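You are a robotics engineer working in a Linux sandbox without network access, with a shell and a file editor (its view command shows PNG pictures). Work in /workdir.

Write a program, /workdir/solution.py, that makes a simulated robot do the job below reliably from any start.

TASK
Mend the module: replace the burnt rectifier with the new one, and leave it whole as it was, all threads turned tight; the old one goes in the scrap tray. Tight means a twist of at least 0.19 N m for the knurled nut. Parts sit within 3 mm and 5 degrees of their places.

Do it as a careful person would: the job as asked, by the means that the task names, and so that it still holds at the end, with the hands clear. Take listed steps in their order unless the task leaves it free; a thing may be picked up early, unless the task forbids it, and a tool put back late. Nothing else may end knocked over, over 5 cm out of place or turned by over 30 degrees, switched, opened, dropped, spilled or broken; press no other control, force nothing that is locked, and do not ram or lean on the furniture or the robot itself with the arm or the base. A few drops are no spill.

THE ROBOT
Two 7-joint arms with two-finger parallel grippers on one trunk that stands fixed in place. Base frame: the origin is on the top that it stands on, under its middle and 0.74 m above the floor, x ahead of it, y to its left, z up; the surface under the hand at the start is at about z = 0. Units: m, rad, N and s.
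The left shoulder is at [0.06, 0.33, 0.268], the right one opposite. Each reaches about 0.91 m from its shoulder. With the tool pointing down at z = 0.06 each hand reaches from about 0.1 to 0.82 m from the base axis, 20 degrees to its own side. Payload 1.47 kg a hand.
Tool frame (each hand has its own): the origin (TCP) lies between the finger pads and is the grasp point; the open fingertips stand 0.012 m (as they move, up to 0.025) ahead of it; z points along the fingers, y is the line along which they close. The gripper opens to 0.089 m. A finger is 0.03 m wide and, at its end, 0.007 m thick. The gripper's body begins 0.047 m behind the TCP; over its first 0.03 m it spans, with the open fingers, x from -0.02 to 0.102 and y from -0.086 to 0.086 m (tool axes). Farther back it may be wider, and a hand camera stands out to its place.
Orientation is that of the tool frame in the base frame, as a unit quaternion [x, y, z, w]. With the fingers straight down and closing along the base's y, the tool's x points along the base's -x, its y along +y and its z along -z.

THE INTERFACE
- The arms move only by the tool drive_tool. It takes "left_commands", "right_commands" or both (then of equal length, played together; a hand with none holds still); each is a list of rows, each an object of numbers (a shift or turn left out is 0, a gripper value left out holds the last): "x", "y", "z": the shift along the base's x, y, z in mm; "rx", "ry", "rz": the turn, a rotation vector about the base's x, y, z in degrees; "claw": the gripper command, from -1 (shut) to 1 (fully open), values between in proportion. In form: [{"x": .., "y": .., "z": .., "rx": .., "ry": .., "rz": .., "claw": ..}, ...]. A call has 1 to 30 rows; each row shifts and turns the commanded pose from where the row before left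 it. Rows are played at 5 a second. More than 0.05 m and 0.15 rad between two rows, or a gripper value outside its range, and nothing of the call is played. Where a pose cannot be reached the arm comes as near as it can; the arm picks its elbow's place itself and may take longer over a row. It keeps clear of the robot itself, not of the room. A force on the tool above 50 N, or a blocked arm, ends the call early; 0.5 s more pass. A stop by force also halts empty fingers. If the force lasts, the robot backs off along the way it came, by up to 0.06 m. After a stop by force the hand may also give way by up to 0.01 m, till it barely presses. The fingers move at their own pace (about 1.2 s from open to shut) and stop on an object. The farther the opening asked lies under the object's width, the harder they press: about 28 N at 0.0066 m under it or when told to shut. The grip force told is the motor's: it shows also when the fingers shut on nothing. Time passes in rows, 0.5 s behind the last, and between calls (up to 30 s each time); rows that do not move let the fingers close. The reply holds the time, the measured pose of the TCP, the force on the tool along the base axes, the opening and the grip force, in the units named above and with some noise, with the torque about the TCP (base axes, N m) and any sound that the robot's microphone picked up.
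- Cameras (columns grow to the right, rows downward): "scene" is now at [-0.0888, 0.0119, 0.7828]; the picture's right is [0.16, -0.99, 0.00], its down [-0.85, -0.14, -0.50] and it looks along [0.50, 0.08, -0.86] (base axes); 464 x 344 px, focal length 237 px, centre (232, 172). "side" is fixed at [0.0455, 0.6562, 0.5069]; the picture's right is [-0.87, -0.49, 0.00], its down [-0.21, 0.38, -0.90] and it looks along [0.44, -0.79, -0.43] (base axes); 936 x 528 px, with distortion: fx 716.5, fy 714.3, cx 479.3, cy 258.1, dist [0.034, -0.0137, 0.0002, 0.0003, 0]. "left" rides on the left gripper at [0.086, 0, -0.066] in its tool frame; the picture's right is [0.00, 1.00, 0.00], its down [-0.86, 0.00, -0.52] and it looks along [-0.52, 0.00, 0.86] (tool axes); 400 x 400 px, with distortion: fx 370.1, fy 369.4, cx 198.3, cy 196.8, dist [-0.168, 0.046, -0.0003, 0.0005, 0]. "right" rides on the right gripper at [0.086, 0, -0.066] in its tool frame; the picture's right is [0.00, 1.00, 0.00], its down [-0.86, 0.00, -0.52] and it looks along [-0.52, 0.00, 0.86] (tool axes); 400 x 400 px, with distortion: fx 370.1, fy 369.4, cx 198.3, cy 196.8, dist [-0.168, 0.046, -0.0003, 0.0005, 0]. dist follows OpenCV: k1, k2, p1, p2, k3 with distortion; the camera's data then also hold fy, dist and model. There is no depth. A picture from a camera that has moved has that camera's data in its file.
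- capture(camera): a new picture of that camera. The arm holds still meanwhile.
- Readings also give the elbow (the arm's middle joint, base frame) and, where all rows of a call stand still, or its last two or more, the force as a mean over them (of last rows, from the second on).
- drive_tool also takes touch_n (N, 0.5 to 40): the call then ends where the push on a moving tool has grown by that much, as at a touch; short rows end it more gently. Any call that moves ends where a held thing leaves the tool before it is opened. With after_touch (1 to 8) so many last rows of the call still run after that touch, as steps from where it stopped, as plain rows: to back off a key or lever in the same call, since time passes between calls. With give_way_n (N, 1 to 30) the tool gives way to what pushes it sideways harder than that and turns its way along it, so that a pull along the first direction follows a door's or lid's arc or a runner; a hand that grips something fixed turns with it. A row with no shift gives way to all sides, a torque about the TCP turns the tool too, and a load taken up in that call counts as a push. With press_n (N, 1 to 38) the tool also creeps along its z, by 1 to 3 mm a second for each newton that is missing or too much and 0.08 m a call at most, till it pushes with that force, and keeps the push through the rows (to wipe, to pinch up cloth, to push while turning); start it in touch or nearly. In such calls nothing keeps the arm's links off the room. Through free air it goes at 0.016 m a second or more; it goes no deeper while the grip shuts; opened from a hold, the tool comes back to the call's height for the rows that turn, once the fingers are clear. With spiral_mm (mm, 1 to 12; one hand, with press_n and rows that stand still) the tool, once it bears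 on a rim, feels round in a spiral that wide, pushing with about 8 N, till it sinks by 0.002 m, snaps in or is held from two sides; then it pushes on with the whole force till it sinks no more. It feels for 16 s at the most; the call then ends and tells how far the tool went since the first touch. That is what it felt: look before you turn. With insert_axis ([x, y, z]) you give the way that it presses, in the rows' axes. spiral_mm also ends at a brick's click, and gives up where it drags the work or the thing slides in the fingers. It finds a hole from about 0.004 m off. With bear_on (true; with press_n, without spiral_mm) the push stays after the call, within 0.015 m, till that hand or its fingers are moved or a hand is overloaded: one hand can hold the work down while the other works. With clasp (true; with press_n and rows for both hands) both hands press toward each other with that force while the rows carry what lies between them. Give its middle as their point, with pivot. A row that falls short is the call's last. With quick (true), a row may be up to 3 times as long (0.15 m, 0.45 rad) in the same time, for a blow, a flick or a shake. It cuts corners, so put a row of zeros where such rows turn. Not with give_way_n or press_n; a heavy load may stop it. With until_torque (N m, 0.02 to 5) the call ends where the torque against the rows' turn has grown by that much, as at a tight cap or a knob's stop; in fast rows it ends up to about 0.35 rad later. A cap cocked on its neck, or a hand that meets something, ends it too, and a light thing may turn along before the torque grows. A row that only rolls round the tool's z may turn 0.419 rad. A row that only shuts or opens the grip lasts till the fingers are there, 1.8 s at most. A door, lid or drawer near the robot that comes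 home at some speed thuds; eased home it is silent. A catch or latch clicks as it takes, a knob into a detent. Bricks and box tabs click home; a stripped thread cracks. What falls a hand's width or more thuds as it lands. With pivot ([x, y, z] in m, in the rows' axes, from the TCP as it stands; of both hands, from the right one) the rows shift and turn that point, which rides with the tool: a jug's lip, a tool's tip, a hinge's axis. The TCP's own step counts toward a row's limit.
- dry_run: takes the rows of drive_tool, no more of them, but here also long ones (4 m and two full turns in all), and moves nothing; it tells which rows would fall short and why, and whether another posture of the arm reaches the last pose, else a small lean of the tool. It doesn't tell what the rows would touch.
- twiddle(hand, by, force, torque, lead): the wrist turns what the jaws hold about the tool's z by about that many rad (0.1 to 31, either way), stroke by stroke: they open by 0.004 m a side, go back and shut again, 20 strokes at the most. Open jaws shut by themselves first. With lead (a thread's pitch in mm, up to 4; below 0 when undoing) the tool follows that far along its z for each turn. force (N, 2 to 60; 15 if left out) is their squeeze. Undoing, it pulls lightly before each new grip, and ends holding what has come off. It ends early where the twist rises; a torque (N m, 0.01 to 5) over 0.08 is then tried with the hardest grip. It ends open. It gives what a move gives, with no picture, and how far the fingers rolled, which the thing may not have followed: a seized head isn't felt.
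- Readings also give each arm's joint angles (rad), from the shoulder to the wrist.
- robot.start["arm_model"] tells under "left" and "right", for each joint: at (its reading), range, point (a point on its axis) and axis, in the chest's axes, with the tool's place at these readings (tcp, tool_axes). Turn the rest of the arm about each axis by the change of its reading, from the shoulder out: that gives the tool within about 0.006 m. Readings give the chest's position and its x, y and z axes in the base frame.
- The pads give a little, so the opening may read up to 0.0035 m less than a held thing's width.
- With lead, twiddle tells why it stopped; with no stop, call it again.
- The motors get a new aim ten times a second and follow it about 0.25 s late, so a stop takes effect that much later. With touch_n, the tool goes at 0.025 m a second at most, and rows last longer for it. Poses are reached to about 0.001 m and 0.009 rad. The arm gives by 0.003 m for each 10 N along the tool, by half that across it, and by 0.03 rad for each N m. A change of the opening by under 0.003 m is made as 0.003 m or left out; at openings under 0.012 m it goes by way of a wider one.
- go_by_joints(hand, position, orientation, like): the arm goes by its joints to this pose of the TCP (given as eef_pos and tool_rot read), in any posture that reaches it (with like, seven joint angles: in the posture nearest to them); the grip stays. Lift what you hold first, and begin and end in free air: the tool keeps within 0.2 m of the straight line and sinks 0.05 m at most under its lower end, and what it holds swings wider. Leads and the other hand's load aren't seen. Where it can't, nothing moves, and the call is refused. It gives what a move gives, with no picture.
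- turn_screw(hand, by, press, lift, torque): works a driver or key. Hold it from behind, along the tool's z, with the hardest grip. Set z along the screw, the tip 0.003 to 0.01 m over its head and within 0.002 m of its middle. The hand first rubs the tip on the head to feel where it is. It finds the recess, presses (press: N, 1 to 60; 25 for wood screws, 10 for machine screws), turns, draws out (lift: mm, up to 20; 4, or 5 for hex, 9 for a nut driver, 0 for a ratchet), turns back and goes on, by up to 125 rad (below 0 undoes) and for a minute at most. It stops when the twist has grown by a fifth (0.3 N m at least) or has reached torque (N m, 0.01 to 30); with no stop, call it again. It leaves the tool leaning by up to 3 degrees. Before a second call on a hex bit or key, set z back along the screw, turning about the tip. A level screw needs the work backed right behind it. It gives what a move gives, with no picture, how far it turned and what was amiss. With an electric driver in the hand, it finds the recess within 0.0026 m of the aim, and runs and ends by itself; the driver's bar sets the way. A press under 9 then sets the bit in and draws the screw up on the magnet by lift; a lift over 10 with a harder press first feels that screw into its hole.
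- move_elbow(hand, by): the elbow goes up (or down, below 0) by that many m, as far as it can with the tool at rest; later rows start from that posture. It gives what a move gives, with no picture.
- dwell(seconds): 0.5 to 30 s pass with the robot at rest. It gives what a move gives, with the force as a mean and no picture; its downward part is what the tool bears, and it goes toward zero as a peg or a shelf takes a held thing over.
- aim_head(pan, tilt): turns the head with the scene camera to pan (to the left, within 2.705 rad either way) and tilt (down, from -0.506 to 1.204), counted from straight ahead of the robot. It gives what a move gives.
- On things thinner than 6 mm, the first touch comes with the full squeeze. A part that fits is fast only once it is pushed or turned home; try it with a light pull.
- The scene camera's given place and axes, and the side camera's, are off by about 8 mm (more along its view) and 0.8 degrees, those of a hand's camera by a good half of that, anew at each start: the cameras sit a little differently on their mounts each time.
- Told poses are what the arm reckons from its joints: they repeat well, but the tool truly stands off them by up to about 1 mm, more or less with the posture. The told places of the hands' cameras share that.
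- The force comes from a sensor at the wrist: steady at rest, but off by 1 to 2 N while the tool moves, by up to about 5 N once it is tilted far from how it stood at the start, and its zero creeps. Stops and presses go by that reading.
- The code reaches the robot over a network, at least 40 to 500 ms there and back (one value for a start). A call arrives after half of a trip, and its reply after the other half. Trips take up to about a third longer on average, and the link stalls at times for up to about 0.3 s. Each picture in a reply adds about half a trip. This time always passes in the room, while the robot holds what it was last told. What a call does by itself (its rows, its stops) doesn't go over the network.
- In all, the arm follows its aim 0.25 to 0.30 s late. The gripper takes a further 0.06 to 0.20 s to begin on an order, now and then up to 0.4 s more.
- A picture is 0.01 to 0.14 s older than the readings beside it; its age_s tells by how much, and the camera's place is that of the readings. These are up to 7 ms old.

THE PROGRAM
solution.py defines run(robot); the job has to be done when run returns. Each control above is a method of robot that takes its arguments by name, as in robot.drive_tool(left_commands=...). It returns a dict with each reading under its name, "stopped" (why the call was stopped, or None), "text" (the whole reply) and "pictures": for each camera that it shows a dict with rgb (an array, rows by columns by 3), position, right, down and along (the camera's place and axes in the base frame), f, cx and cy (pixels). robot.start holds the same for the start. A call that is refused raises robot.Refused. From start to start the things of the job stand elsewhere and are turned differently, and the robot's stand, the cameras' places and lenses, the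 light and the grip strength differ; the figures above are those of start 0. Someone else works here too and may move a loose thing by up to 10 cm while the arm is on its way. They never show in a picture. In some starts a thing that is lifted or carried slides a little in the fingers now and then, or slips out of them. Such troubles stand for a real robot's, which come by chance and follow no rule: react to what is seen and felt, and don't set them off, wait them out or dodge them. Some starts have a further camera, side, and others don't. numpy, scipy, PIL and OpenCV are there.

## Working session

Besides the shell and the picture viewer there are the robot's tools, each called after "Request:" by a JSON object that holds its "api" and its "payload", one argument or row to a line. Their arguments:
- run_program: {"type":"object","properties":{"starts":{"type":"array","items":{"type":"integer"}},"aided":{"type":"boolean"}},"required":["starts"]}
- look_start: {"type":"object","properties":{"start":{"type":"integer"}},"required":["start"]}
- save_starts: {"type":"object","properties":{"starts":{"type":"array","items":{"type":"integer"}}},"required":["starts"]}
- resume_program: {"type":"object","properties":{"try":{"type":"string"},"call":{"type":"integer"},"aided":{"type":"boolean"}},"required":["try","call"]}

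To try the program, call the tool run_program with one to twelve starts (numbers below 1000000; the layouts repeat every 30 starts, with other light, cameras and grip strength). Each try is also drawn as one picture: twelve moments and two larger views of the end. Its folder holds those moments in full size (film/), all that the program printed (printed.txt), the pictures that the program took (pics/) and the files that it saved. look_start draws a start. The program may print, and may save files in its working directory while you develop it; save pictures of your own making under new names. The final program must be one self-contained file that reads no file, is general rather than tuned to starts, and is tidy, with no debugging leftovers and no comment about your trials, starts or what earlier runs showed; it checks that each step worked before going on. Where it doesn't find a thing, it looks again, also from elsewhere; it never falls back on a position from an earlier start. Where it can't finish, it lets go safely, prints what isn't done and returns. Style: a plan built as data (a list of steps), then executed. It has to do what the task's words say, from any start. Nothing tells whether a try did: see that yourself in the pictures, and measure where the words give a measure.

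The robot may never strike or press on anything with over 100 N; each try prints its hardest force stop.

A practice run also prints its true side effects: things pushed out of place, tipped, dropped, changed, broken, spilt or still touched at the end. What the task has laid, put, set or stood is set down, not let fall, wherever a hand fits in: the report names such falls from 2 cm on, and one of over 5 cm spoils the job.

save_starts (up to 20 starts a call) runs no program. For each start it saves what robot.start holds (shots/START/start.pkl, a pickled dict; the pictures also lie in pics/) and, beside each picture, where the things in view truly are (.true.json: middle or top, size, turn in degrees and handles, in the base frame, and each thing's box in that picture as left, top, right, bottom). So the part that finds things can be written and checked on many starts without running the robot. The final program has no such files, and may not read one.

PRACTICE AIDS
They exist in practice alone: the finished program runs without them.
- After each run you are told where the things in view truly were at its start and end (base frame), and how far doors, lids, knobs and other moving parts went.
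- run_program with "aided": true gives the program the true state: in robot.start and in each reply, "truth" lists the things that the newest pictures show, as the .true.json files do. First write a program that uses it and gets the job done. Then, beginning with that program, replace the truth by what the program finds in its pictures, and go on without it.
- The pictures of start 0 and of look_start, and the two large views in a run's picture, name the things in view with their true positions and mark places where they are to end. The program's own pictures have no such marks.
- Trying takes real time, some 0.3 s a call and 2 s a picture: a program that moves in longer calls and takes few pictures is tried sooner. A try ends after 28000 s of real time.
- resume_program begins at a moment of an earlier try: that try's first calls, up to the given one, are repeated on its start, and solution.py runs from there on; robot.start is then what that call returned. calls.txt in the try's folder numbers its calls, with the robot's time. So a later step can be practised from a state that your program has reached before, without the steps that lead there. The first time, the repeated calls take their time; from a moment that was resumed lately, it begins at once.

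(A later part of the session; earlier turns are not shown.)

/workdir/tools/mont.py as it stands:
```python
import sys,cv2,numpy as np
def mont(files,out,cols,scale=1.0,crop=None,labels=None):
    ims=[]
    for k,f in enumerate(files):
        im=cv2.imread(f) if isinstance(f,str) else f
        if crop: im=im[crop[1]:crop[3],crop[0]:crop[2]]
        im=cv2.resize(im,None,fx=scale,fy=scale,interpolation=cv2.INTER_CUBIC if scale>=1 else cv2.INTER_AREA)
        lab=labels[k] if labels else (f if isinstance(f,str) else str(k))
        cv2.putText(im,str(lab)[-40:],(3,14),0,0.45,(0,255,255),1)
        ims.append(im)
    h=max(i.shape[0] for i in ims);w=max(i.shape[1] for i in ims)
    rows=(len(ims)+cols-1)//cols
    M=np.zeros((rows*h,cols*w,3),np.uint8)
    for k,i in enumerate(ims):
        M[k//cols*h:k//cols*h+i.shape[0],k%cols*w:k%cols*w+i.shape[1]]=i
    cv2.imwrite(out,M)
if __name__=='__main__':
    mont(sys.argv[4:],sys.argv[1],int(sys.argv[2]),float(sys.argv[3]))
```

View /workdir/view/a.png

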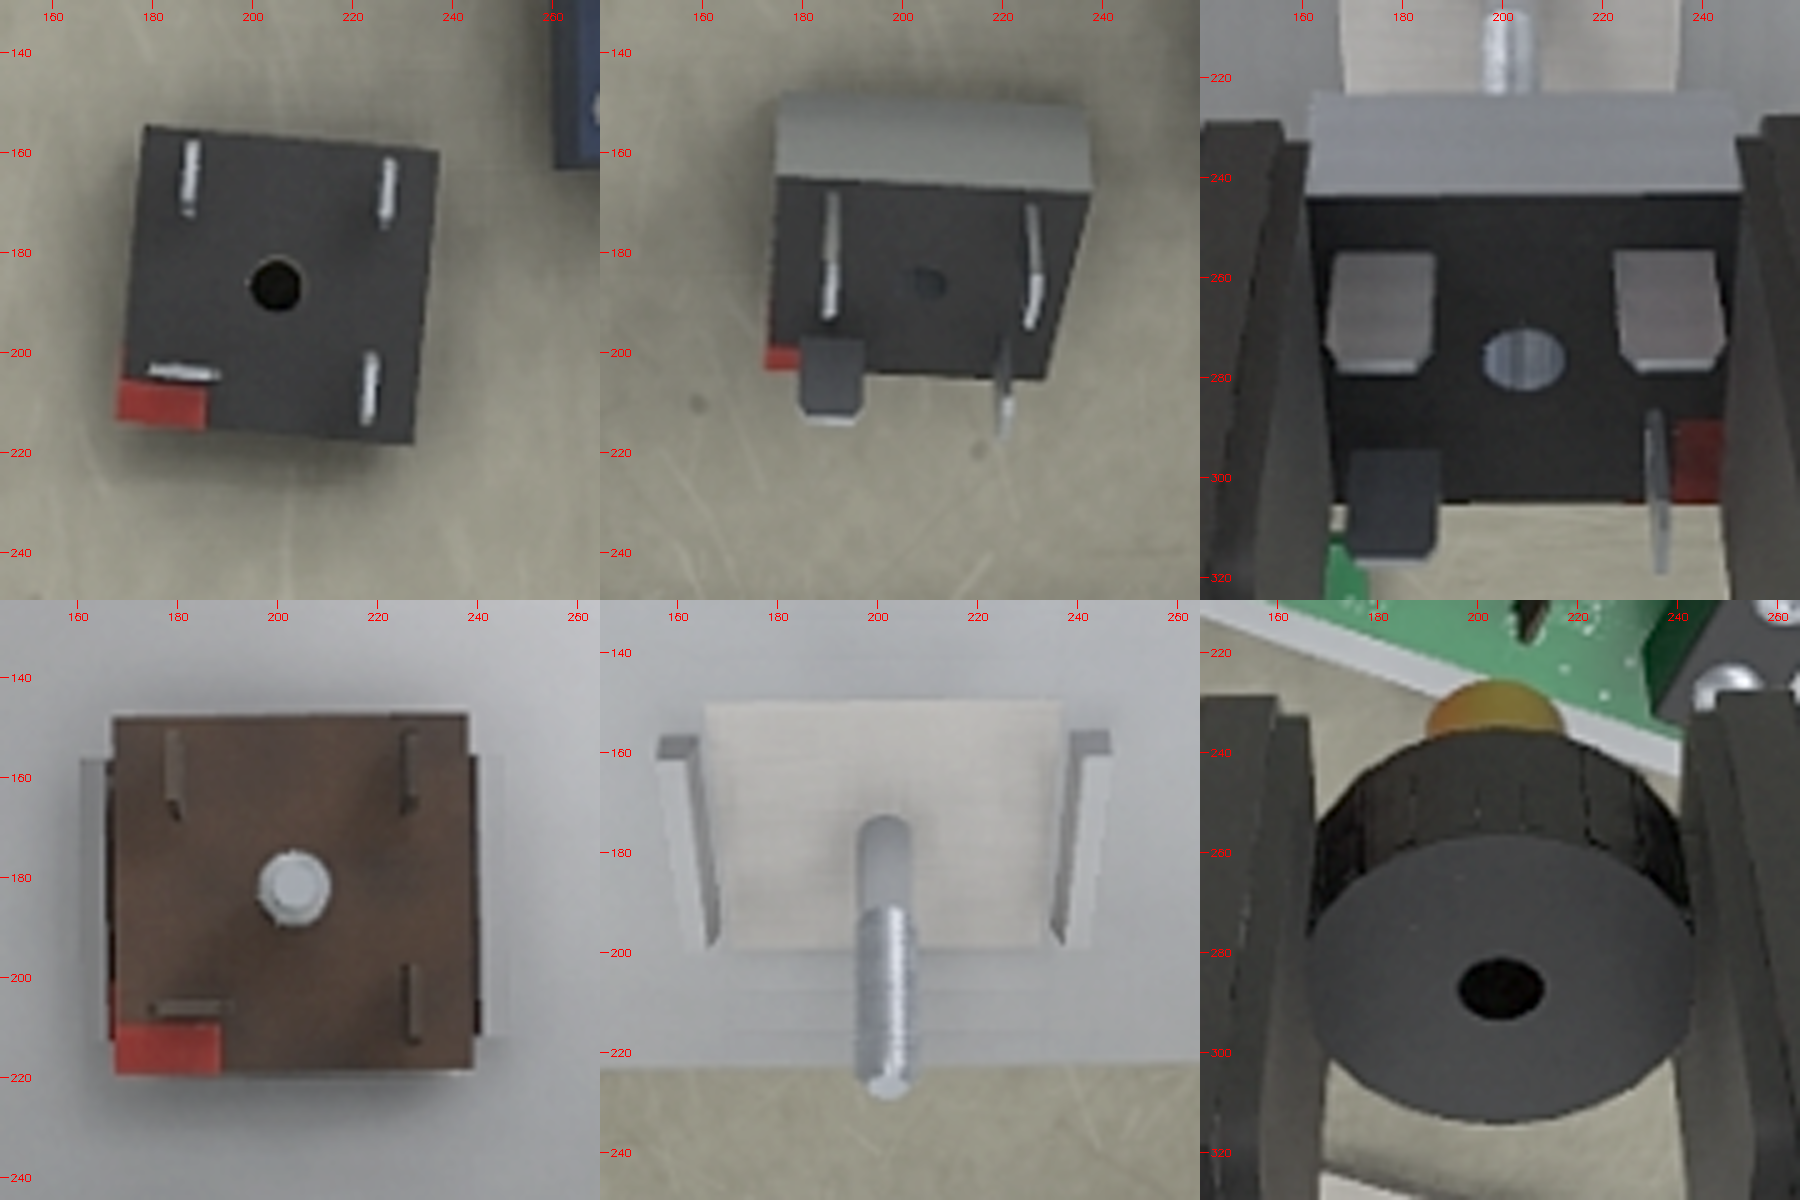

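```bash
cd /workdir; cat > src/a_geom.py <<'E'
"""Mend the rectifier module: swap the burnt rectifier for the new one.

Every thing is modelled as a set of convex prisms. The models are fitted to the
pictures to tell where the things are, and are used to plan grips and paths
that stay clear. Lengths are in mm and angles in degrees. A pose is a 4 x 4
matrix, in the base frame unless its name says otherwise.
"""
from collections import namedtuple
from functools import cached_property
from itertools import product

import cv2
import numpy as np
from scipy.spatial.transform import Rotation

# ------------------------------------------------------------------- poses


def pose(x=0.0, y=0.0, z=0.0, rx=0.0, ry=0.0, rz=0.0):
    """The pose of a shift and a rotation vector."""
    return poses(np.array([[x, y, z, rx, ry, rz]], float))[0]


def poses(vectors):
    result = np.tile(np.eye(4), (len(vectors), 1, 1))
    result[:, :3, :3] = Rotation.from_rotvec(vectors[:, 3:], degrees=True).as_matrix()
    result[:, :3, 3] = vectors[:, :3]
    return result


def inverse(frame):
    return np.linalg.inv(frame)


def carry(frame, points):
    """Points given in a frame, expressed in that frame's parent."""
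    return np.asarray(points, float) @ frame[:3, :3].T + frame[:3, 3]


def placed_at(frame, position):
    result = frame.copy()
    result[:3, 3] = position
    return result


def raised(frame, height):
    return pose(z=height) @ frame


def turn_between(start, end):
    """The rotation vector, about the base axes, from one pose to another."""
    return Rotation.from_matrix(end[:3, :3] @ start[:3, :3].T).as_rotvec(degrees=True)


def heading(frame):
    """How far a nearly upright frame is turned about the vertical."""
    return np.degrees(np.arctan2(frame[1, 0] - frame[0, 1], frame[0, 0] + frame[1, 1]))


def tilt(frame):
    return np.degrees(np.arccos(np.clip(frame[2, 2], -1, 1)))


def wrapped(angle):
    return (angle + 180) % 360 - 180


def length(vectors):
    return np.linalg.norm(vectors, axis=-1)


def unit(vectors):
    return vectors / np.maximum(length(vectors), 1e-9)[..., None]


def sphere_points(count):
    z = 1 - (2 * np.arange(count) + 1) / count
    angle = np.arange(count) * np.pi * (3 - np.sqrt(5))
    ring = np.sqrt(1 - z * z)
    return np.column_stack([ring * np.cos(angle), ring * np.sin(angle), z])


# ------------------------------------------------------------------ shapes

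(PALLET, MAT, METAL, TAB, BLACK, BURNT, RED, GREEN, BRASS, NAVY, PAD, TRAY, FINGER,
 UNKNOWN) = range(14)
DIRECTIONS = sphere_points(200)


class Prism:
    """A convex outline, given anticlockwise, drawn out along z."""

    def __init__(self, outline, low, high, top, side=None, smooth=False, frame=None):
        frame = np.eye(4) if frame is None else frame
        side = top if side is None else side
        outline = np.array(outline, float)
        count = len(outline)
        under = carry(frame, np.column_stack([outline, np.full(count, low)]))
        over = carry(frame, np.column_stack([outline, np.full(count, high)]))
        after = (np.arange(count) + 1) % count
        axis = frame[:3, 2]
        self.smooth = smooth
        self.decal = high - low < 0.3
        self.corners = np.vstack([under, over])
        self.faces = [np.array([under[i], under[j], over[j], over[i]])
                      for i, j in enumerate(after)] + [over, under]
        self.normals = np.vstack([unit(np.cross(under[after] - under, axis)), axis, -axis])
        self.offsets = np.array([n @ f[0] for n, f in zip(self.normals, self.faces)])
        self.colours = np.array([side] * count + [top, side])
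        self.centre = self.corners.mean(axis=0)
        self.radius = length(self.corners - self.centre).max()
        # Each edge: its two ends, the faces that meet there, and whether it is only
        # a facet line of a round wall.
        self.edges = [(over[i], over[j], i, count, False) for i, j in enumerate(after)]
        if not self.decal:
            self.edges += [(under[i], under[j], i, count + 1, False) for i, j in enumerate(after)]
            self.edges += [(under[j], over[j], i, j, smooth) for i, j in enumerate(after)]

    def cast(self, origins, rays):
        """How far each unit ray runs until it enters, and through which face."""
        slope = rays @ self.normals.T
        slope[np.abs(slope) < 1e-9] = 1e-9
        reach = (self.offsets - origins @ self.normals.T) / slope
        entries = np.where(slope < 0, reach, -np.inf)
        enter, leave = entries.max(axis=1), np.where(slope > 0, reach, np.inf).min(axis=1)
        return np.where((enter < leave) & (enter > 0), enter, np.inf), entries.argmax(axis=1)

    def distance(self, points):
        """A lower bound of each point's distance; below zero inside."""
        return (points @ self.normals.T - self.offsets).max(axis=-1)


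def box(x0, x1, y0, y1, low, high, top, side=None):
    x0, x1, y0, y1 = min(x0, x1), max(x0, x1), min(y0, y1), max(y0, y1)
    return Prism([(x0, y0), (x1, y0), (x1, y1), (x0, y1)], low, high, top, side)


def block(x, y, size_x, size_y, low, high, top, side=None):
    return box(x - size_x / 2, x + size_x / 2, y - size_y / 2, y + size_y / 2,
               low, high, top, side)


def disc(x, y, radius, low, high, top, side=None):
    count = 24 if radius > 8 else 12
    angle = np.arange(count) * 2 * np.pi / count
    radius = radius * 2 / (1 + np.cos(np.pi / count))
    outline = np.column_stack([x + radius * np.cos(angle), y + radius * np.sin(angle)])
    return Prism(outline, low, high, top, side, smooth=True)


Skin = namedtuple("Skin", "points normals colours areas")
Edges = namedtuple("Edges", "points tangents normals_a normals_b smooth")


class Shape:
    """A rigid thing made of prisms."""

    def __init__(self, prisms, spacing=1.0):
        self.prisms = prisms
        self.spacing = spacing
        self.corners = np.vstack([p.corners for p in prisms])
        self.centre = (self.corners.min(axis=0) + self.corners.max(axis=0)) / 2
        self.radius = length(self.corners - self.centre).max()

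    def cast(self, origins, rays):
        """For each unit ray the distance to the first hit, and the colour there."""
        origins = np.broadcast_to(origins, rays.shape)
        depth, colour = np.full(len(rays), np.inf), np.full(len(rays), UNKNOWN)

        def passing(solid, among):
            offset = solid.centre - origins[among]
            along = np.einsum("ij,ij->i", offset, rays[among])
            return among[np.einsum("ij,ij->i", offset, offset) - along ** 2 < solid.radius ** 2]

        candidates = passing(self, np.arange(len(rays)))
        for prism in self.prisms:
            near = passing(prism, candidates)
            hit, face = prism.cast(origins[near], rays[near])
            first = hit < depth[near]
            depth[near[first]], colour[near[first]] = hit[first], prism.colours[face[first]]
        return depth, colour

    def distance(self, points):
        return np.min([p.distance(points) for p in self.prisms if not p.decal], axis=0)

    @cached_property
    def skin(self):
        """Evenly spread points of the outer surface, in mixed order."""
        rows = []
        for prism in self.prisms:
            for face, normal, colour in zip(prism.faces, prism.normals, prism.colours):
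                u = unit(face[1] - face[0])
                plane = np.array([u, np.cross(normal, u)])
                flat = (face - face[0]) @ plane.T
                low, span = flat.min(axis=0), np.ptp(flat, axis=0)
                count = np.maximum(np.round(span / self.spacing), 1).astype(int)
                cells = (np.array(list(product(*map(range, count)))) + 0.5) / count
                points = face[0] + (low + cells * span) @ plane
                points = points[prism.distance(points) < 1e-6]
                rows += [[*p, *normal, colour, np.prod(span / count)] for p in points]
        rows = np.array(rows)
        outside = rows[:, :3] + 0.02 * rows[:, 3:6]
        rows = rows[np.min([p.distance(outside) for p in self.prisms], axis=0) > 0]
        rows = np.random.default_rng(0).permutation(rows)
        return Skin(rows[:, :3], rows[:, 3:6], rows[:, 6].astype(int), rows[:, 7])

    @cached_property
    def exposure(self):
        """The area that each skin point shows toward each of DIRECTIONS."""
        skin = self.skin
        table = np.maximum(DIRECTIONS @ skin.normals.T, 0) * skin.areas
        for direction, row in zip(DIRECTIONS, table):
            facing = np.flatnonzero(row)
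            depth, _ = self.cast(skin.points[facing] + 0.02 * skin.normals[facing],
                                 np.tile(direction, (len(facing), 1)))
            row[facing[np.isfinite(depth)]] = 0
        return table.astype(np.float32)

    @cached_property
    def edges(self):
        """Points along all edges, with the normals of the two faces that meet there."""
        rows = []
        for prism in self.prisms:
            for start, end, a, b, smooth in prism.edges:
                span = length(end - start)
                if span < 1.2:
                    continue
                count = max(round(span / (1.5 * self.spacing)), 1)
                rows += [[*(start + (end - start) * (i + 0.5) / count), *unit(end - start),
                          *prism.normals[a], *prism.normals[b], smooth] for i in range(count)]
        rows = np.array(rows)
        return Edges(rows[:, :3], rows[:, 3:6], rows[:, 6:9], rows[:, 9:12], rows[:, 12] > 0)


def cast(things, origin, rays):
    """Cast rays from one point into a list of (shape, pose)."""
    depth, colour = np.full(len(rays), np.inf), np.full(len(rays), UNKNOWN)
    for shape, frame in things:
        hit, paint = shape.cast(carry(inverse(frame), origin), rays @ frame[:3, :3])
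        first = hit < depth
        depth[first], colour[first] = hit[first], paint[first]
    return depth, colour


def clearance(things, points):
    """The least distance of the points from a list of (shape, pose), up to 30 mm."""
    least = 30.0
    for shape, frame in things:
        local = carry(inverse(frame), points)
        local = local[length(local - shape.centre) < shape.radius + least]
        if len(local):
            least = min(least, shape.distance(local).min())
    return least


E
cat > src/b_shapes.py <<'E'
# ------------------------------------------------------- the things of the job
# The station's frame lies on the pallet under the stud. Its x runs along the heat
# sink toward the red dot, its y toward the leaflet. A part's frame lies in the
# middle of its underside, and is turned like the heat sink's when it is fitted.

PALLET_HEIGHT = 15.0
SINK_TOP, STUD_TOP = 37.7, 64.0
PALLET_X, PALLET_Y = (-230.0, 230.0), (-200.0, 360.0)
SIGNS = list(product((-1, 1), repeat=2))
TABS = [(9, 9, 6.3, 0.8), (9, -9, 0.8, 6.3), (-9, 9, 0.8, 6.3), (-9, -9, 0.8, 6.3)]
UPRIGHT_YZ = pose(rx=90) @ pose(ry=90)  # an outline in (y, z), drawn out along x

GROUND = Shape([block(0, 80, 2000, 1000, -45, -PALLET_HEIGHT, MAT),
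                box(*PALLET_X, *PALLET_Y, -PALLET_HEIGHT, 0, PALLET, UNKNOWN)])
LEAFLET = Shape([Prism([(154, 0), (348, 0), (304, 265), (298, 267)], -210, 210, UNKNOWN,
                       frame=UPRIGHT_YZ)])
NEST = Shape([box(sx * 38, sx * 64, sy * 36, sy * 44, 0, 16, NAVY) for sx, sy in SIGNS]
             + [box(sx * 56, sx * 64, sy * 18, sy * 36, 0, 16, NAVY) for sx, sy in SIGNS]
             + [box(-6, 6, s * 36, s * 44, 0, 16, NAVY) for s in (-1, 1)]
             + [box(s * 56, s * 64, -6, 6, 0, 16, NAVY) for s in (-1, 1)], spacing=3.0)
SINK = Shape([block(0, 0, 110, 70, SINK_TOP - 6, SINK_TOP, METAL),
              block(0, 0, 109.6, 69.6, 0, SINK_TOP - 6, UNKNOWN),
              block(0, 0, 29, 29, SINK_TOP, SINK_TOP + 0.25, PAD),
              block(-16.3, 0, 2.6, 23, SINK_TOP, SINK_TOP + 2.5, METAL),
              block(16.3, 0, 2.6, 23, SINK_TOP, SINK_TOP + 2.5, METAL),
              disc(38, 27, 4.5, SINK_TOP, SINK_TOP + 0.1, RED),
              disc(0, 0, 2.5, SINK_TOP, STUD_TOP - 0.5, METAL)], spacing=2.0)
SCRAP_TRAY = Shape([block(0, 0, 90, 80, 0, 4, TRAY)]
                   + [box(s * 44, s * 55, -42, 42, 4, 28, TRAY) for s in (-1, 1)]
                   + [box(-47, 47, s * 39, s * 50, 4, 28, TRAY) for s in (-1, 1)], spacing=4.0)


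def rectifier(top, case, tabs):
    return Shape([block(0, 0, 28.6, 28.6, 0, 11, top, case),
                  box(5.8, 14.3, 10.3, 14.3, 11, 11.1, RED),
                  disc(0, 0, 2.6, 11, 11.1, UNKNOWN)]
                 + [block(*tab, 11, 21, tabs) for tab in TABS])


NEW = rectifier(BLACK, METAL, TAB)
OLD = rectifier(BURNT, BURNT, BURNT)
BOARD = Shape([block(0, 0, 66, 42, 0, 2, GREEN),
               block(27, 0, 12, 24, 2, 13, RED),
               block(-27, 0, 12, 24, 2, 13, BLACK),
               disc(0, 0, 2.8, 2, 2.1, UNKNOWN)]
              + [disc(sx * 27, sy * 6, 3, 13, 13.8, TAB) for sx, sy in SIGNS], spacing=1.5)
NUT = Shape([disc(0, 0, 5, 0, 16, BRASS),
             disc(0, 0, 13, 16, 27, BLACK),
             disc(0, 0, 2.6, 27, 27.1, UNKNOWN)])

# The tool's frame has its origin at the TCP, z along the fingers and y across them.
FULL_OPENING = 88.9


def reach_of_tips(opening):
    """How far the fingertips stand ahead of the TCP; they swing on 55 mm links."""
    return np.sqrt(55.0 ** 2 - (opening / 2 - 9.0) ** 2) - 30.0


def fingers(opening):
    tip, inner = reach_of_tips(opening), opening / 2
    return Shape([box(-half, half, s * (inner + start), s * (inner + end), tip - back, tip - front,
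                      FINGER)
                  for s in (-1, 1)
                  for half, start, end, front, back in [(15, 0, 7, 0, 40), (12, 5, 14, 14, 45),
                                                        (15, 3, 40, 45, 75)]], spacing=4.0)


E
cat > src/c_view.py <<'E'
# ---------------------------------------------------------------- pictures


class View:
    """A picture with its camera."""

    def __init__(self, picture):
        self.rgb = np.asarray(picture["rgb"], np.float32)
        self.size = np.array(self.rgb.shape[1::-1])
        self.focal = np.array([picture["f"], picture.get("fy", picture["f"])], float)
        self.middle = np.array([picture["cx"], picture["cy"]], float) - 0.5
        self.distortion = np.array(picture.get("dist", np.zeros(5)), float)
        axes = np.column_stack([picture["right"], picture["down"], picture["along"]])
        self.told = placed_at(np.eye(4), 1000 * np.asarray(picture["position"]))
        self.told[:3, :3] = Rotation.from_matrix(axes).as_matrix()
        self.camera = self.told
        self.hand = []

    def pixels_of(self, local):
        """Pixel coordinates of points given in the camera's frame."""
        k1, k2, p1, p2, k3 = map(float, self.distortion)
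        depth = np.maximum(local[..., 2], 1.0)
        x, y = local[..., 0] / depth, local[..., 1] / depth
        r2 = np.minimum(x * x + y * y, 4.0)
        radial = 1 + r2 * (k1 + r2 * (k2 + r2 * k3))
        u = x * radial + 2 * p1 * x * y + p2 * (r2 + 2 * x * x)
        v = y * radial + 2 * p2 * x * y + p1 * (r2 + 2 * y * y)
        return np.stack([u, v], axis=-1) * self.focal + self.middle

    def project(self, points):
        return self.pixels_of(carry(inverse(self.camera), points))

    def rays(self, pixels):
        """Unit directions, in the base frame, of the rays through pixels."""
        ideal = ((pixels - self.middle) / self.focal).reshape(-1, 1, 2)
        flat = cv2.undistortPoints(ideal, np.eye(3), self.distortion).reshape(-1, 2)
        return unit(np.column_stack([flat, np.ones(len(flat))])) @ self.camera[:3, :3].T

    def shows(self, pixels, margin=0.0):
        return np.all((pixels >= margin) & (pixels <= self.size - 1 - margin), axis=-1)

    def trace(self, things, pixels):
        """The depth and the colour that the model expects at pixels."""
        return cast(things + self.hand, self.camera[:3, 3], self.rays(pixels))


E
cat > tools/dev.py <<'E'
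import glob,pickle,sys,os,time,json
import numpy as np, cv2
sys.path.insert(0,'/workdir/tools')
from mont import mont
def source(pat='[a-z]_*.py'): return ''.join(open(f).read() for f in sorted(glob.glob('/workdir/src/'+pat)))
exec(compile(source(),'src','exec'),globals())
def overlay(view,things,draw=None,s=3,box=None,gamma=0.75):
    im=(255*(view.rgb[:,:,::-1]/255.)**gamma).astype(np.uint8)
    im=cv2.resize(im,None,fx=s,fy=s,interpolation=cv2.INTER_CUBIC)
    o=view.camera[:3,3]
    for sh,fr in (draw if draw is not None else things):
        e=sh.edges; P=carry(fr,e.points); d=unit(P-o)
        fa=np.einsum('ij,ij->i',e.normals_a@fr[:3,:3].T,d)<0; fb=np.einsum('ij,ij->i',e.normals_b@fr[:3,:3].T,d)<0
        k=np.where(e.smooth,fa!=fb,fa|fb)
        dep,_=cast(things,o,d); k&=dep>length(P-o)-0.5
        for u,v in view.project(P[k]):
            if 0<=u<view.size[0] and 0<=v<view.size[1]: cv2.circle(im,(int((u+.5)*s*16-8),int((v+.5)*s*16-8)),14,(0,255,255),-1,cv2.LINE_AA,4)
    if box is not None: im=im[max(0,int(box[1]*s)):int(box[3]*s),max(0,int(box[0]*s)):int(box[2]*s)]
    return im
def backproject(view,px,frame,z):
    r=view.rays(np.array(px,float).reshape(-1,2))@frame[:3,:3]; o=carry(inverse(frame),view.camera[:3,3])
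    return np.round(o+r*((z-o[2])/r[:,2])[:,None],1)
E
cat > tools/t1.py <<'E'
from dev import *
def L(r,t): return View(pickle.load(open(f'runs/{r}_start0/x_{t}.pkl','rb'))['pictures']['right'])
S=pose(312.8,-20,15,rz=-90)
base=[(NEST,S),(SINK,S)]
ims=[overlay(L('006','bare1'),base,s=2.2),overlay(L('006','bare3'),base,s=2.2)]
mont(ims,'view/a.png',2,1)
E
PYTHONPATH=tools python3 tools/t1.py
```

```text
Traceback (most recent call last):
  File "/workdir/tools/t1.py", line 1, in <module>
    from dev import *
  File "/workdir/tools/dev.py", line 2, in <module>
    import numpy as np, cv2
ModuleNotFoundError: No module named 'cv2'
```

View /workdir/view/a.png

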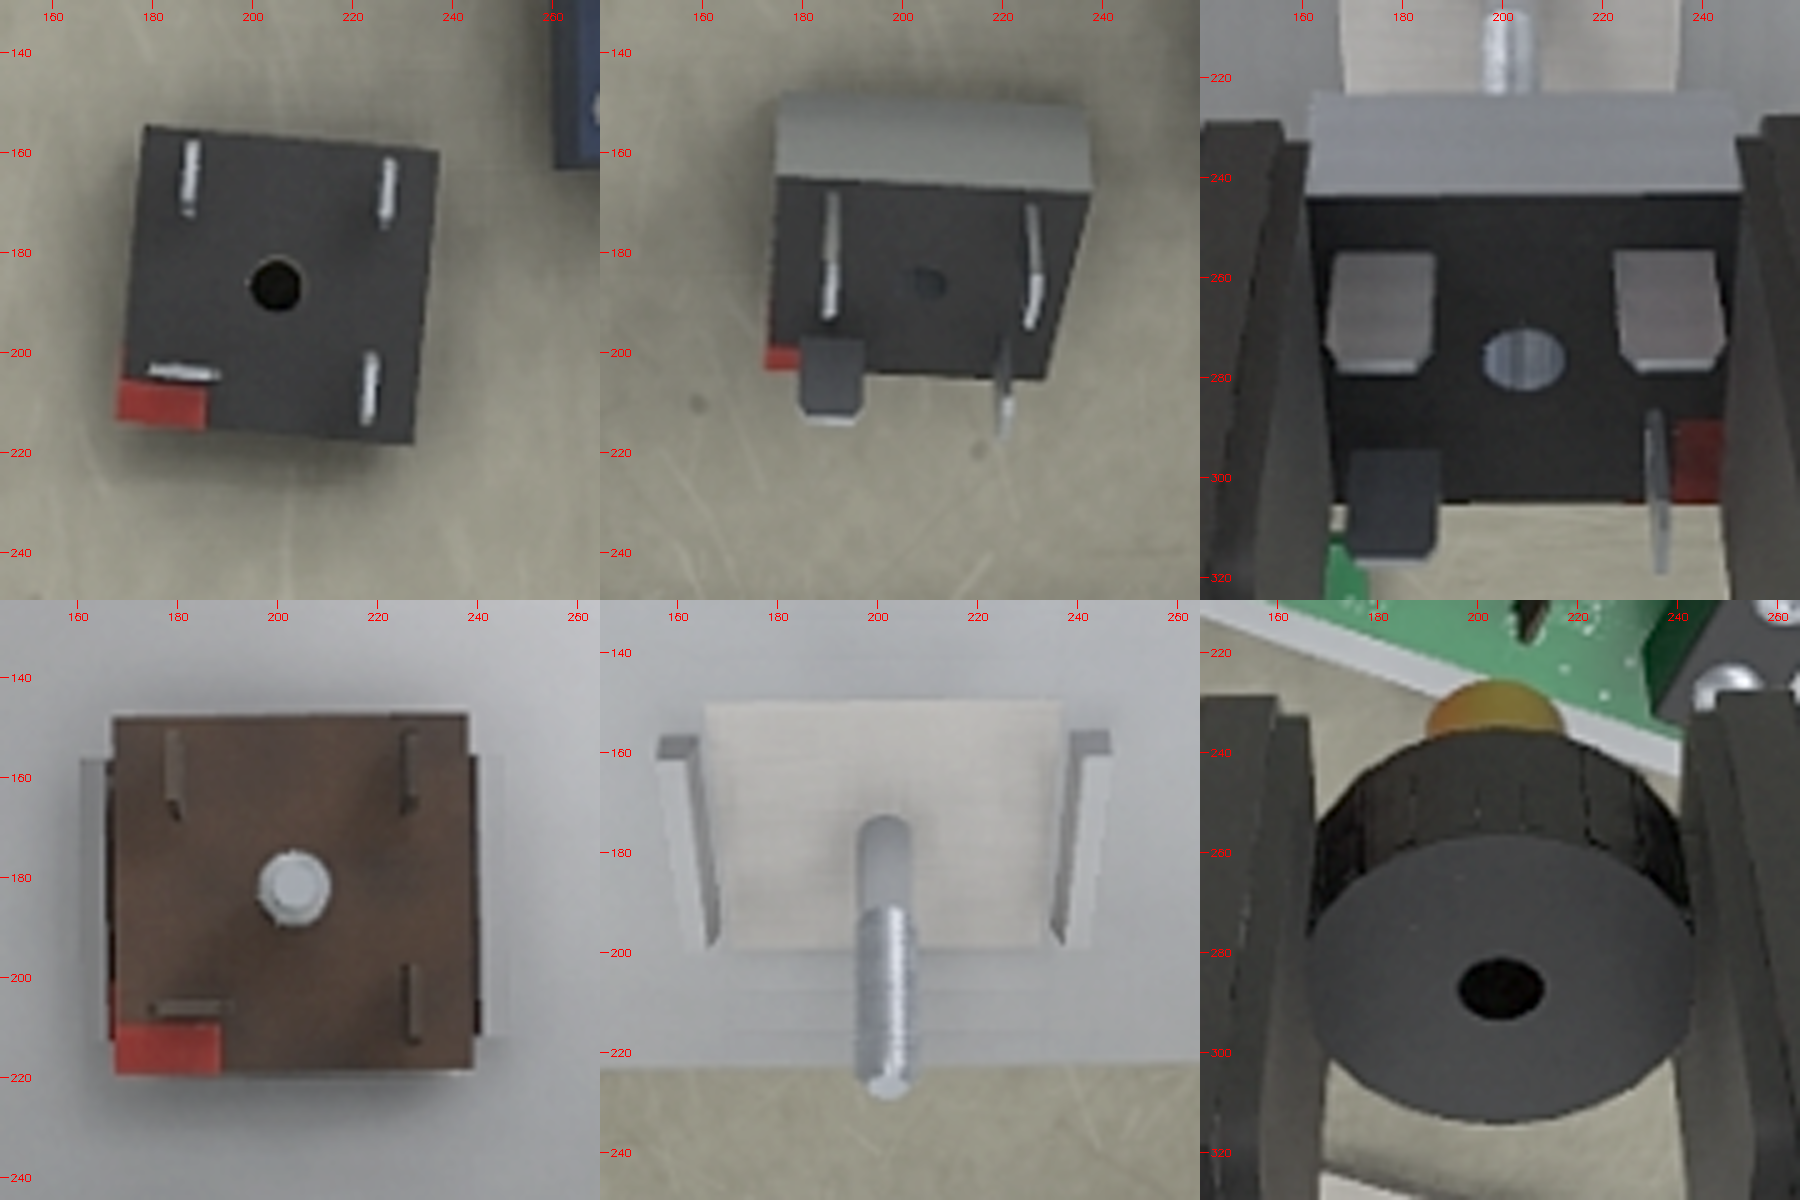

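```bash
cd /workdir; cat > src/e_edges.py <<'E'
# --------------------------------------------------------- fitting by edges

# A thing whose pose is to be found. The spread says how far it may be off, as shifts
# along and turns about the given axes, through the thing's middle.
Free = namedtuple("Free", "shape pose spread axes", defaults=(np.eye(4),))
Fit = namedtuple("Fit", "poses correction support")


def sample(image, pixels):
    """The image at any array of pixel coordinates."""
    flat = pixels.reshape(-1, pixels.shape[-2], 2).astype(np.float32)
    values = cv2.remap(image, flat, None, cv2.INTER_LINEAR, borderMode=cv2.BORDER_REPLICATE)
    return values.reshape(pixels.shape[:-1] + image.shape[2:])


def visible_edges(view, shape, frame, things):
    """The shape's edge points in sight: in its own frame, as pixels, and their normals."""
    edges, eye = shape.edges, carry(inverse(frame), view.camera[:3, 3])
    front_a = np.einsum("ij,ij->i", edges.normals_a, eye - edges.points) > 0
    front_b = np.einsum("ij,ij->i", edges.normals_b, eye - edges.points) > 0
    keep = np.where(edges.smooth, front_a != front_b, front_a | front_b)
    points, tangents = edges.points[keep], edges.tangents[keep]
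    pixels = view.project(carry(frame, points))
    along = view.project(carry(frame, points + 0.1 * tangents)) - pixels
    offset = carry(frame, points) - view.camera[:3, 3]
    depth, _ = cast(things + view.hand, view.camera[:3, 3], unit(offset))
    keep = (view.shows(pixels, 6) & (depth > length(offset) - 0.5) & (length(along) > 0.03)
            & (offset @ view.camera[:3, 2] > 20))
    return points[keep], pixels[keep], unit(along[keep])[:, ::-1] * [1, -1]


def match_edges(view, shape, frame, things, search):
    """Find the picture's edge near each model edge: (points, pixels, normals, weights)."""
    points, pixels, normals = visible_edges(view, shape, frame, things)
    if not len(points):
        return points, pixels, normals, np.zeros(0)
    step, side = 0.5, 4
    count = int(search / step) + side
    offsets = np.arange(-count, count + 1) * step
    line = pixels[:, None] + offsets[:, None] * normals[:, None]
    tangents = (normals[:, ::-1] * [1, -1])[:, None]
    profile = sum(sample(view.rgb, line + shift * tangents) for shift in (-1, 0, 1)) / 3
    slope = np.zeros(profile.shape[:2])
    slope[:, 2:-2] = length(profile[:, 4:] - profile[:, :-4])
    inner = np.arange(side, 2 * count + 1 - side)
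    peak = (slope[:, inner] >= slope[:, inner - 1]) & (slope[:, inner] > slope[:, inner + 1])
    merit = peak * slope[:, inner] ** 2 / (slope[:, inner] ** 2 + 15.0 ** 2)
    expected = []
    for sign in (-1, 1):
        _, colour = view.trace(things, pixels + sign * side * step * normals)
        match = view.likelihood_at(colour[:, None], line[:, inner + sign * side])
        merit = merit * np.where(colour[:, None] == UNKNOWN, 0.7, 1 / (1 + np.exp(-1.0 - match)))
        expected.append(colour)
    merit[(expected[0] == FINGER) | (expected[1] == FINGER)] = 0
    merit[expected[0] == expected[1]] *= 0.4
    choice = (merit * slope[:, inner] ** 0.3
              * np.exp(-0.5 * (offsets[inner] / search) ** 2)).argmax(axis=1)
    rows, best = np.arange(len(points)), inner[choice]
    before, at, after = slope[rows, best - 1], slope[rows, best], slope[rows, best + 1]
    shift = offsets[best] + step * np.clip(
        0.5 * (after - before) / np.maximum(2 * at - before - after, 1e-6), -1, 1)
    return points, pixels + shift[:, None] * normals, normals, merit[rows, choice]


def fit_edges(views, known, free, searches=(5, 3, 2, 2), mount_spread=(0,) * 6):
    """Move the free things, and if allowed the camera on its mount, onto the edges seen.

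    The support tells for each free thing what share of its outline was found.
    """
    sway = 0.25 if len(views) > 1 else 0.0  # how far the arm's own reckoning errs per view
    spread = np.concatenate([np.ravel([f.spread for f in free]), mount_spread,
                             np.tile([sway] * 3 + [0] * 3, len(views))])
    active = np.flatnonzero(spread)
    pivots = [placed_at(f.axes, carry(f.pose, f.shape.centre)) for f in free]
    cameras = [view.camera for view in views]

    def unpack(state):
        vector = np.zeros(len(spread))
        vector[active] = state * spread[active]
        moves = poses(vector.reshape(-1, 6))
        frames = [p @ m @ inverse(p) @ f.pose for p, m, f in zip(pivots, moves, free)]
        correction = moves[len(free)]
        return frames, correction, [m @ c @ correction
                                    for m, c in zip(moves[len(free) + 1:], cameras)]

    def misses(state, matches):
        frames, _, eyes = unpack(state)
        return np.concatenate([
            np.einsum("ij,ij->i", normals, views[v].pixels_of(
                carry(inverse(eyes[v]) @ frames[t], points)) - pixels)
            for v, t, (points, pixels, normals, _) in matches])

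    state = np.zeros(len(active))
    for search in searches:
        frames, _, eyes = unpack(state)
        things = known + [(f.shape, frame) for f, frame in zip(free, frames)]
        for view, eye in zip(views, eyes):
            view.camera = eye
        matches = [(v, t, match_edges(view, free[t].shape, frames[t], things, search))
                   for v, view in enumerate(views) for t in range(len(free))]
        merit = np.concatenate([m[3] for _, _, m in matches])
        miss = misses(state, matches)
        jacobian = np.column_stack([(misses(state + 1e-3 * e, matches) - miss) / 1e-3
                                    for e in np.eye(len(active))])
        change = np.zeros(len(active))
        for scale in np.geomspace(search / 2, 0.4, 8):
            weight = merit / (1 + ((miss + jacobian @ change) / scale) ** 2)
            change = np.linalg.solve(jacobian.T @ (weight[:, None] * jacobian) + np.eye(len(active)),
                                     -jacobian.T @ (weight * miss) - state)
        state = state + change
    frames, correction, _ = unpack(state)
    for view, camera in zip(views, cameras):
        view.camera = camera
    found = (merit > 0.15) & (np.abs(miss + jacobian @ change) < 1.0)
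    owner = np.concatenate([np.full(len(m[3]), t) for _, t, m in matches])
    return Fit(frames, correction,
               [found[owner == t].sum() / ((owner == t).sum() + 10) for t in range(len(free))])


E
cat > tools/t1.py <<'E'
from dev import *
View.likelihood_at=lambda s,c,p: np.zeros(p.shape[:-1])
def L(r,t):
    v=View(pickle.load(open(f'runs/{r}_start0/x_{t}.pkl','rb'))['pictures']['right']); return v
S=pose(312.8,-20,15,rz=-90)
V=[L('006',f'bare{k}') for k in range(5)]
TOP=Shape([SINK.prisms[0],SINK.prisms[5]],spacing=1.5)
t=time.time()
f=fit_edges(V,[],[Free(TOP,S,(1,1,.3,.05,.05,1))],searches=(14,10,8,5,3,2,2),mount_spread=(4,4,4,.6,.6,.6))
print(time.time()-t,f.support,np.round(f.poses[0][:3,3],2),heading(f.poses[0]),np.round(f.correction[:3,3],2),turn_between(np.eye(4),f.correction))
pickle.dump(f.correction,open('view/corr0.pkl','wb'))
for v in V: v.camera=v.told@f.correction
S=f.poses[0]
base=[(NEST,S),(SINK,S)]
ims=[overlay(V[1],base,s=3,box=(50,80,350,280)),overlay(V[0],base,s=3,box=(50,40,350,240))]
mont(ims,'view/a.png',2,1)
E
python3 tools/t1.py
```

```text
0.11692047119140625 [np.float64(0.881404174573055)] [312.92 -20.64  14.98] -89.65439854067895 [-1.2   4.47 -7.4 ] [ 0.12009553 -0.35352418  0.44822707]
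```

View /workdir/view/a.png

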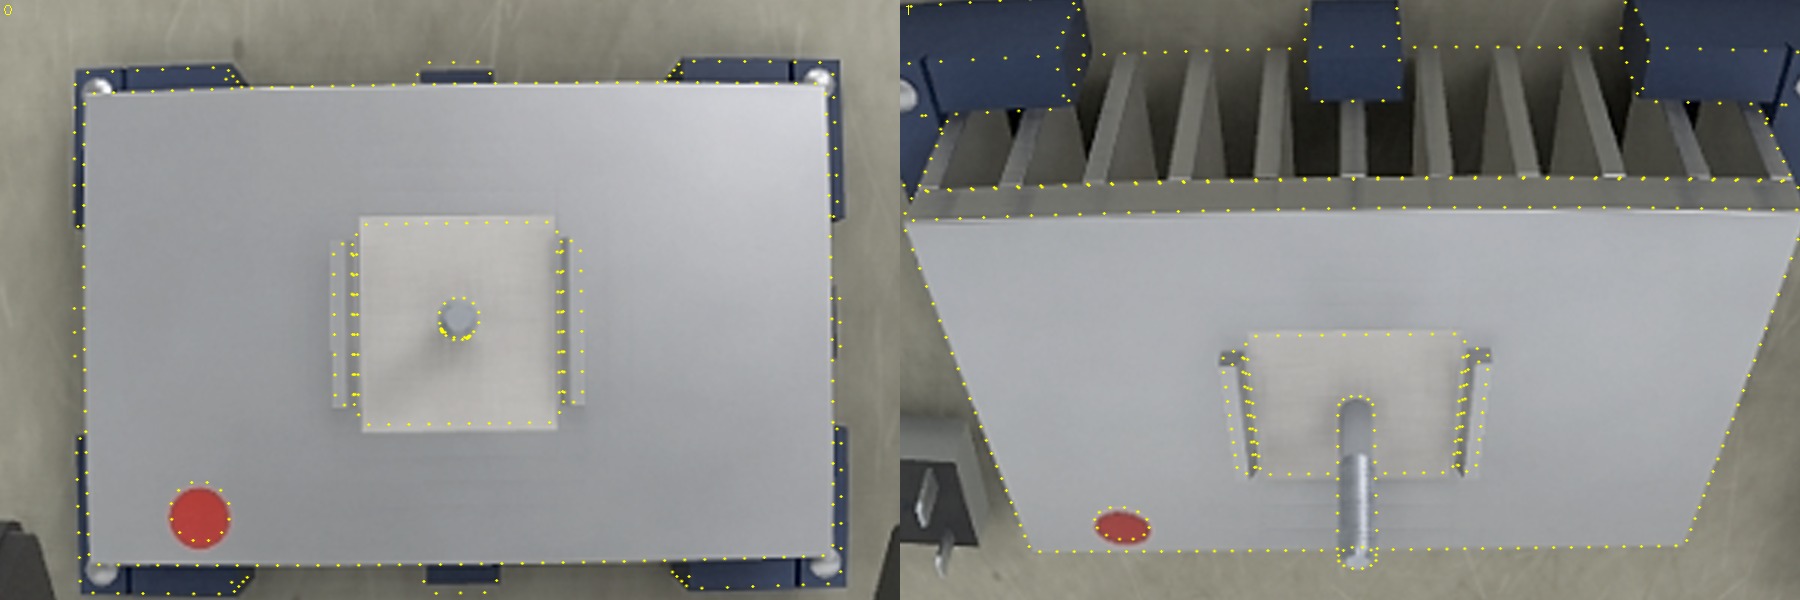

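```bash
cd /workdir; cat >> tools/dev.py <<'E'
def load_pic(path):
    p=json.load(open(path.replace('.png','.json'))); p['rgb']=cv2.imread(path)[:,:,::-1]; return p
E
cat > tools/t2.py <<'E'
from dev import *
View.likelihood_at=lambda s,c,p: np.zeros(p.shape[:-1])
C=pickle.load(open('view/corr0.pkl','rb'))
def L(r,t):
    v=View(pickle.load(open(f'runs/{r}_start0/x_{t}.pkl','rb'))['pictures']['right']); v.camera=v.told@C; return v
def P(n):
    v=View(load_pic(f'runs/003_start0/pics/{n:03d}_right.png')); v.camera=v.told@C; return v
S=pose(312.8,-20.3,15,rz=-90)
TOP=Shape([SINK.prisms[0]],spacing=1.5)
def dims(V,shape,rel,others,name,own=None):
    acc={i:[] for i in range(len(shape.prisms))}
    for v in V:
        if own is None:
            s=fit_edges([v],[],[Free(TOP,S,(1,1,.7,.1,.1,1))],searches=(5,3,2,2)).poses[0]; fr=s@rel
            things=[(SINK,s),(shape,fr)]+[(a,s@b) for a,b in others]
        else: fr=own; things=[(shape,fr)]
        for i,pr in enumerate(shape.prisms):
            one=Shape([pr],spacing=0.6)
            if not any(length(e[1]-e[0])>1.2 for e in pr.edges): continue
            p,px,n,w=match_edges(v,one,fr,things,3.5)
            if not len(p): continue
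            lo,hi=pr.corners.min(0),pr.corners.max(0); al=(p-lo)/(hi-lo)
            base=np.einsum('ij,ij->i',n,v.project(carry(fr,p))-px)
            G=np.column_stack([np.einsum('ij,ij->i',n,v.project(carry(fr,p+e*0.01))-px)-base for e in np.eye(3)])/0.01
            acc[i].append((np.column_stack([G*(1-al),G*al]),base,w))
    for i,a in acc.items():
        if not a: continue
        J,r,w=[np.concatenate(x) for x in zip(*a)]; x=np.zeros(6)
        for sc in np.geomspace(3,.4,15):
            W=w/(1+((r+J@x)/sc)**2); x=np.linalg.solve(J.T@(W[:,None]*J)+0.5*np.eye(6),-J.T@(W*r))
        pr=shape.prisms[i]; lo,hi=pr.corners.min(0),pr.corners.max(0)
        n=np.r_[lo,hi]+x
        print(f'{name}{i} x {n[0]:.2f} {n[3]:.2f}  y {n[1]:.2f} {n[4]:.2f}  z {n[2]:.2f} {n[5]:.2f}   d {np.round(x,1)} n{int(W.sum())}')
zr=SINK_TOP+.3
bare=[L('006',f'bare{k}') for k in range(5)]
dims(bare,SINK,np.eye(4),[],'sink')
dims(bare,Shape(NEST.prisms[2:4]+NEST.prisms[6:]),np.eye(4),[],'nest')
dims([L('006',f'burnt{k}') for k in range(5)],OLD,pose(z=zr),[],'old')
dims([L('006',f'board{k}') for k in range(5)],BOARD,pose(z=zr+11),[(OLD,pose(z=zr))],'board')
dims([P(n) for n in (3,6,8,11,13)],NUT,pose(z=zr+13),[(BOARD,pose(z=zr+11))],'nut')
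V=[L('007',f'new{k}') for k in range(5)]
f=fit_edges(V,[],[Free(NEW,pose(369,-113,15,rz=-96),(2,2,.3,.1,.1,2))]); print(f.support,f.poses[0][:3,3],heading(f.poses[0]))
dims(V,NEW,None,[],'new',own=f.poses[0])
E
python3 tools/t2.py
```

```text
sink0 x -54.97 54.94  y -34.99 34.99  z 31.54 37.76   d [ 0.   0.  -0.2 -0.1 -0.   0.1] n833
sink1 x -55.00 54.92  y -35.00 35.00  z 0.06 31.56   d [-0.2 -0.2  0.1  0.1  0.2 -0.1] n111
sink2 x -14.81 14.13  y -15.51 15.58  z 37.70 38.17   d [-0.3 -1.   0.  -0.4  1.1  0.2] n191
sink3 x -17.92 -15.47  y -11.96 12.05  z 37.84 40.84   d [-0.3 -0.5  0.1 -0.5  0.5  0.6] n52
sink4 x 14.60 18.10  y -11.94 11.93  z 37.69 39.22   d [-0.4 -0.4 -0.   0.5  0.4 -1. ] n49
sink5 x 33.54 42.50  y 23.48 32.63  z 37.70 38.05   d [ 0.1  1.1  0.  -0.1  1.1  0.2] n72
sink6 x -2.26 2.37  y -2.11 2.41  z 37.95 63.53   d [ 0.3  0.4  0.2 -0.2 -0.1  0. ] n55
nest0 x 37.05 64.19  y -44.51 -36.18  z 0.21 15.93   d [-0.9 -0.5  0.2  0.2 -0.2 -0.1] n131
nest1 x 37.00 64.04  y 36.10 44.58  z 0.05 15.89   d [-1.   0.1  0.1  0.   0.6 -0.1] n55
nest2 x 56.11 64.13  y -37.14 -17.53  z 0.00 16.10   d [ 0.1 -1.1  0.   0.1  0.5  0.1] n20
nest3 x 56.00 63.97  y 17.58 35.93  z -0.00 15.94   d [-0.  -0.4 -0.  -0.  -0.1 -0.1] n12
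nest4 x -6.41 5.62  y -42.60 -35.82  z 0.21 15.67   d [-0.4  1.4  0.2 -0.4  0.2 -0.3] n68
nest5 x -6.51 5.56  y 36.00 42.60  z 0.00 16.11   d [-0.5 -0.   0.  -0.4 -1.4  0.1] n20
nest6 x -63.10 -55.38  y -5.95 6.18  z 0.02 14.24   d [ 0.9  0.   0.   0.6  0.2 -1.8] n63
nest7 x 56.00 62.43  y -5.99 6.00  z 0.00 15.46   d [-0.   0.   0.  -1.6  0.  -0.5] n6
old0 x -14.69 14.51  y -14.40 14.27  z 0.22 11.02   d [-0.4 -0.1  0.2  0.2 -0.   0. ] n232
old1 x 6.04 14.50  y 10.37 14.34  z 11.00 11.06   d [ 0.2  0.1  0.   0.2  0.  -0. ] n34
old2 x -2.64 2.60  y -2.48 2.58  z 11.00 10.88   d [ 0.   0.2  0.  -0.  -0.1 -0.2] n23
old3 x 4.87 11.21  y 8.58 9.31  z 11.01 21.12   d [-1.  -0.   0.  -0.9 -0.1  0.1] n42
old4 x 8.82 9.12  y -12.25 -6.01  z 10.94 21.02   d [ 0.2 -0.1 -0.1 -0.3 -0.2  0. ] n30
old5 x -9.35 -8.47  y 5.82 12.04  z 11.08 21.18   d [ 0.1 -0.   0.1  0.1 -0.1  0.2] n25
old6 x -9.24 -8.73  y -12.44 -5.94  z 10.88 20.57   d [ 0.2 -0.3 -0.1 -0.1 -0.1 -0.4] n13
board0 x -32.92 33.25  y -20.89 21.15  z 0.13 2.53   d [0.1 0.1 0.1 0.2 0.1 0.5] n402
board1 x 22.16 33.15  y -11.68 12.07  z 2.80 13.98   d [1.2 0.3 0.8 0.1 0.1 1. ] n144
board2 x -32.84 -21.89  y -11.71 12.00  z 2.41 14.03   d [ 0.2  0.3  0.4 -0.9  0.   1. ] n144
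board3 x -2.52 2.50  y -2.35 2.49  z 2.00 2.19   d [ 0.3  0.5  0.  -0.4 -0.4  0.1] n22
board4 x -30.57 -24.03  y -9.09 -2.58  z 14.52 14.56   d [-0.5 -0.   1.5 -0.1  0.4  0.8] n55
board5 x -30.55 -24.06  y 2.97 9.35  z 14.49 14.53   d [-0.5  0.   1.5 -0.1  0.3  0.7] n57
board6 x 24.63 30.89  y -8.65 -2.94  z 14.31 14.43   d [0.7 0.4 1.3 0.8 0.  0.6] n43
board7 x 24.53 30.96  y 3.42 9.12  z 14.34 14.46   d [0.6 0.5 1.3 0.9 0.1 0.7] n45
nut0 x -5.43 5.45  y -5.18 5.18  z 0.23 16.00   d [-0.3 -0.1  0.2  0.4  0.1  0. ] n17
nut1 x -13.17 13.26  y -12.94 13.26  z 16.53 27.41   d [-0.1  0.1  0.5  0.2  0.2  0.4] n163
nut2 x -2.64 2.80  y -2.55 2.97  z 27.00 27.49   d [0.  0.1 0.  0.2 0.3 0.4] n42
[np.float64(0.814785373608903)] [ 369.38464627 -113.17058591   14.97890074] -95.51102955011562
new0 x -14.28 14.40  y -14.20 14.42  z -0.06 10.86   d [ 0.   0.1 -0.1  0.1  0.1 -0.1] n250
new1 x 5.84 14.50  y 10.17 14.44  z 11.00 11.00   d [ 0.  -0.1  0.   0.2  0.1 -0.1] n23
new2 x -2.37 2.56  y -2.49 2.72  z 11.00 10.89   d [ 0.3  0.2  0.  -0.1  0.1 -0.2] n16
new3 x 4.95 11.28  y 8.76 9.23  z 10.62 20.03   d [-0.9  0.2 -0.4 -0.9 -0.2 -1. ] n45
new4 x 8.65 9.50  y -12.09 -5.74  z 11.02 20.50   d [ 0.1  0.1  0.   0.1  0.1 -0.5] n63
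new5 x -9.13 -8.94  y 5.87 12.34  z 10.93 21.80   d [ 0.3  0.  -0.1 -0.3  0.2  0.8] n59
new6 x -9.39 -8.88  y -12.15 -5.71  z 11.18 21.75   d [ 0.  -0.   0.2 -0.3  0.1  0.7] n60
```

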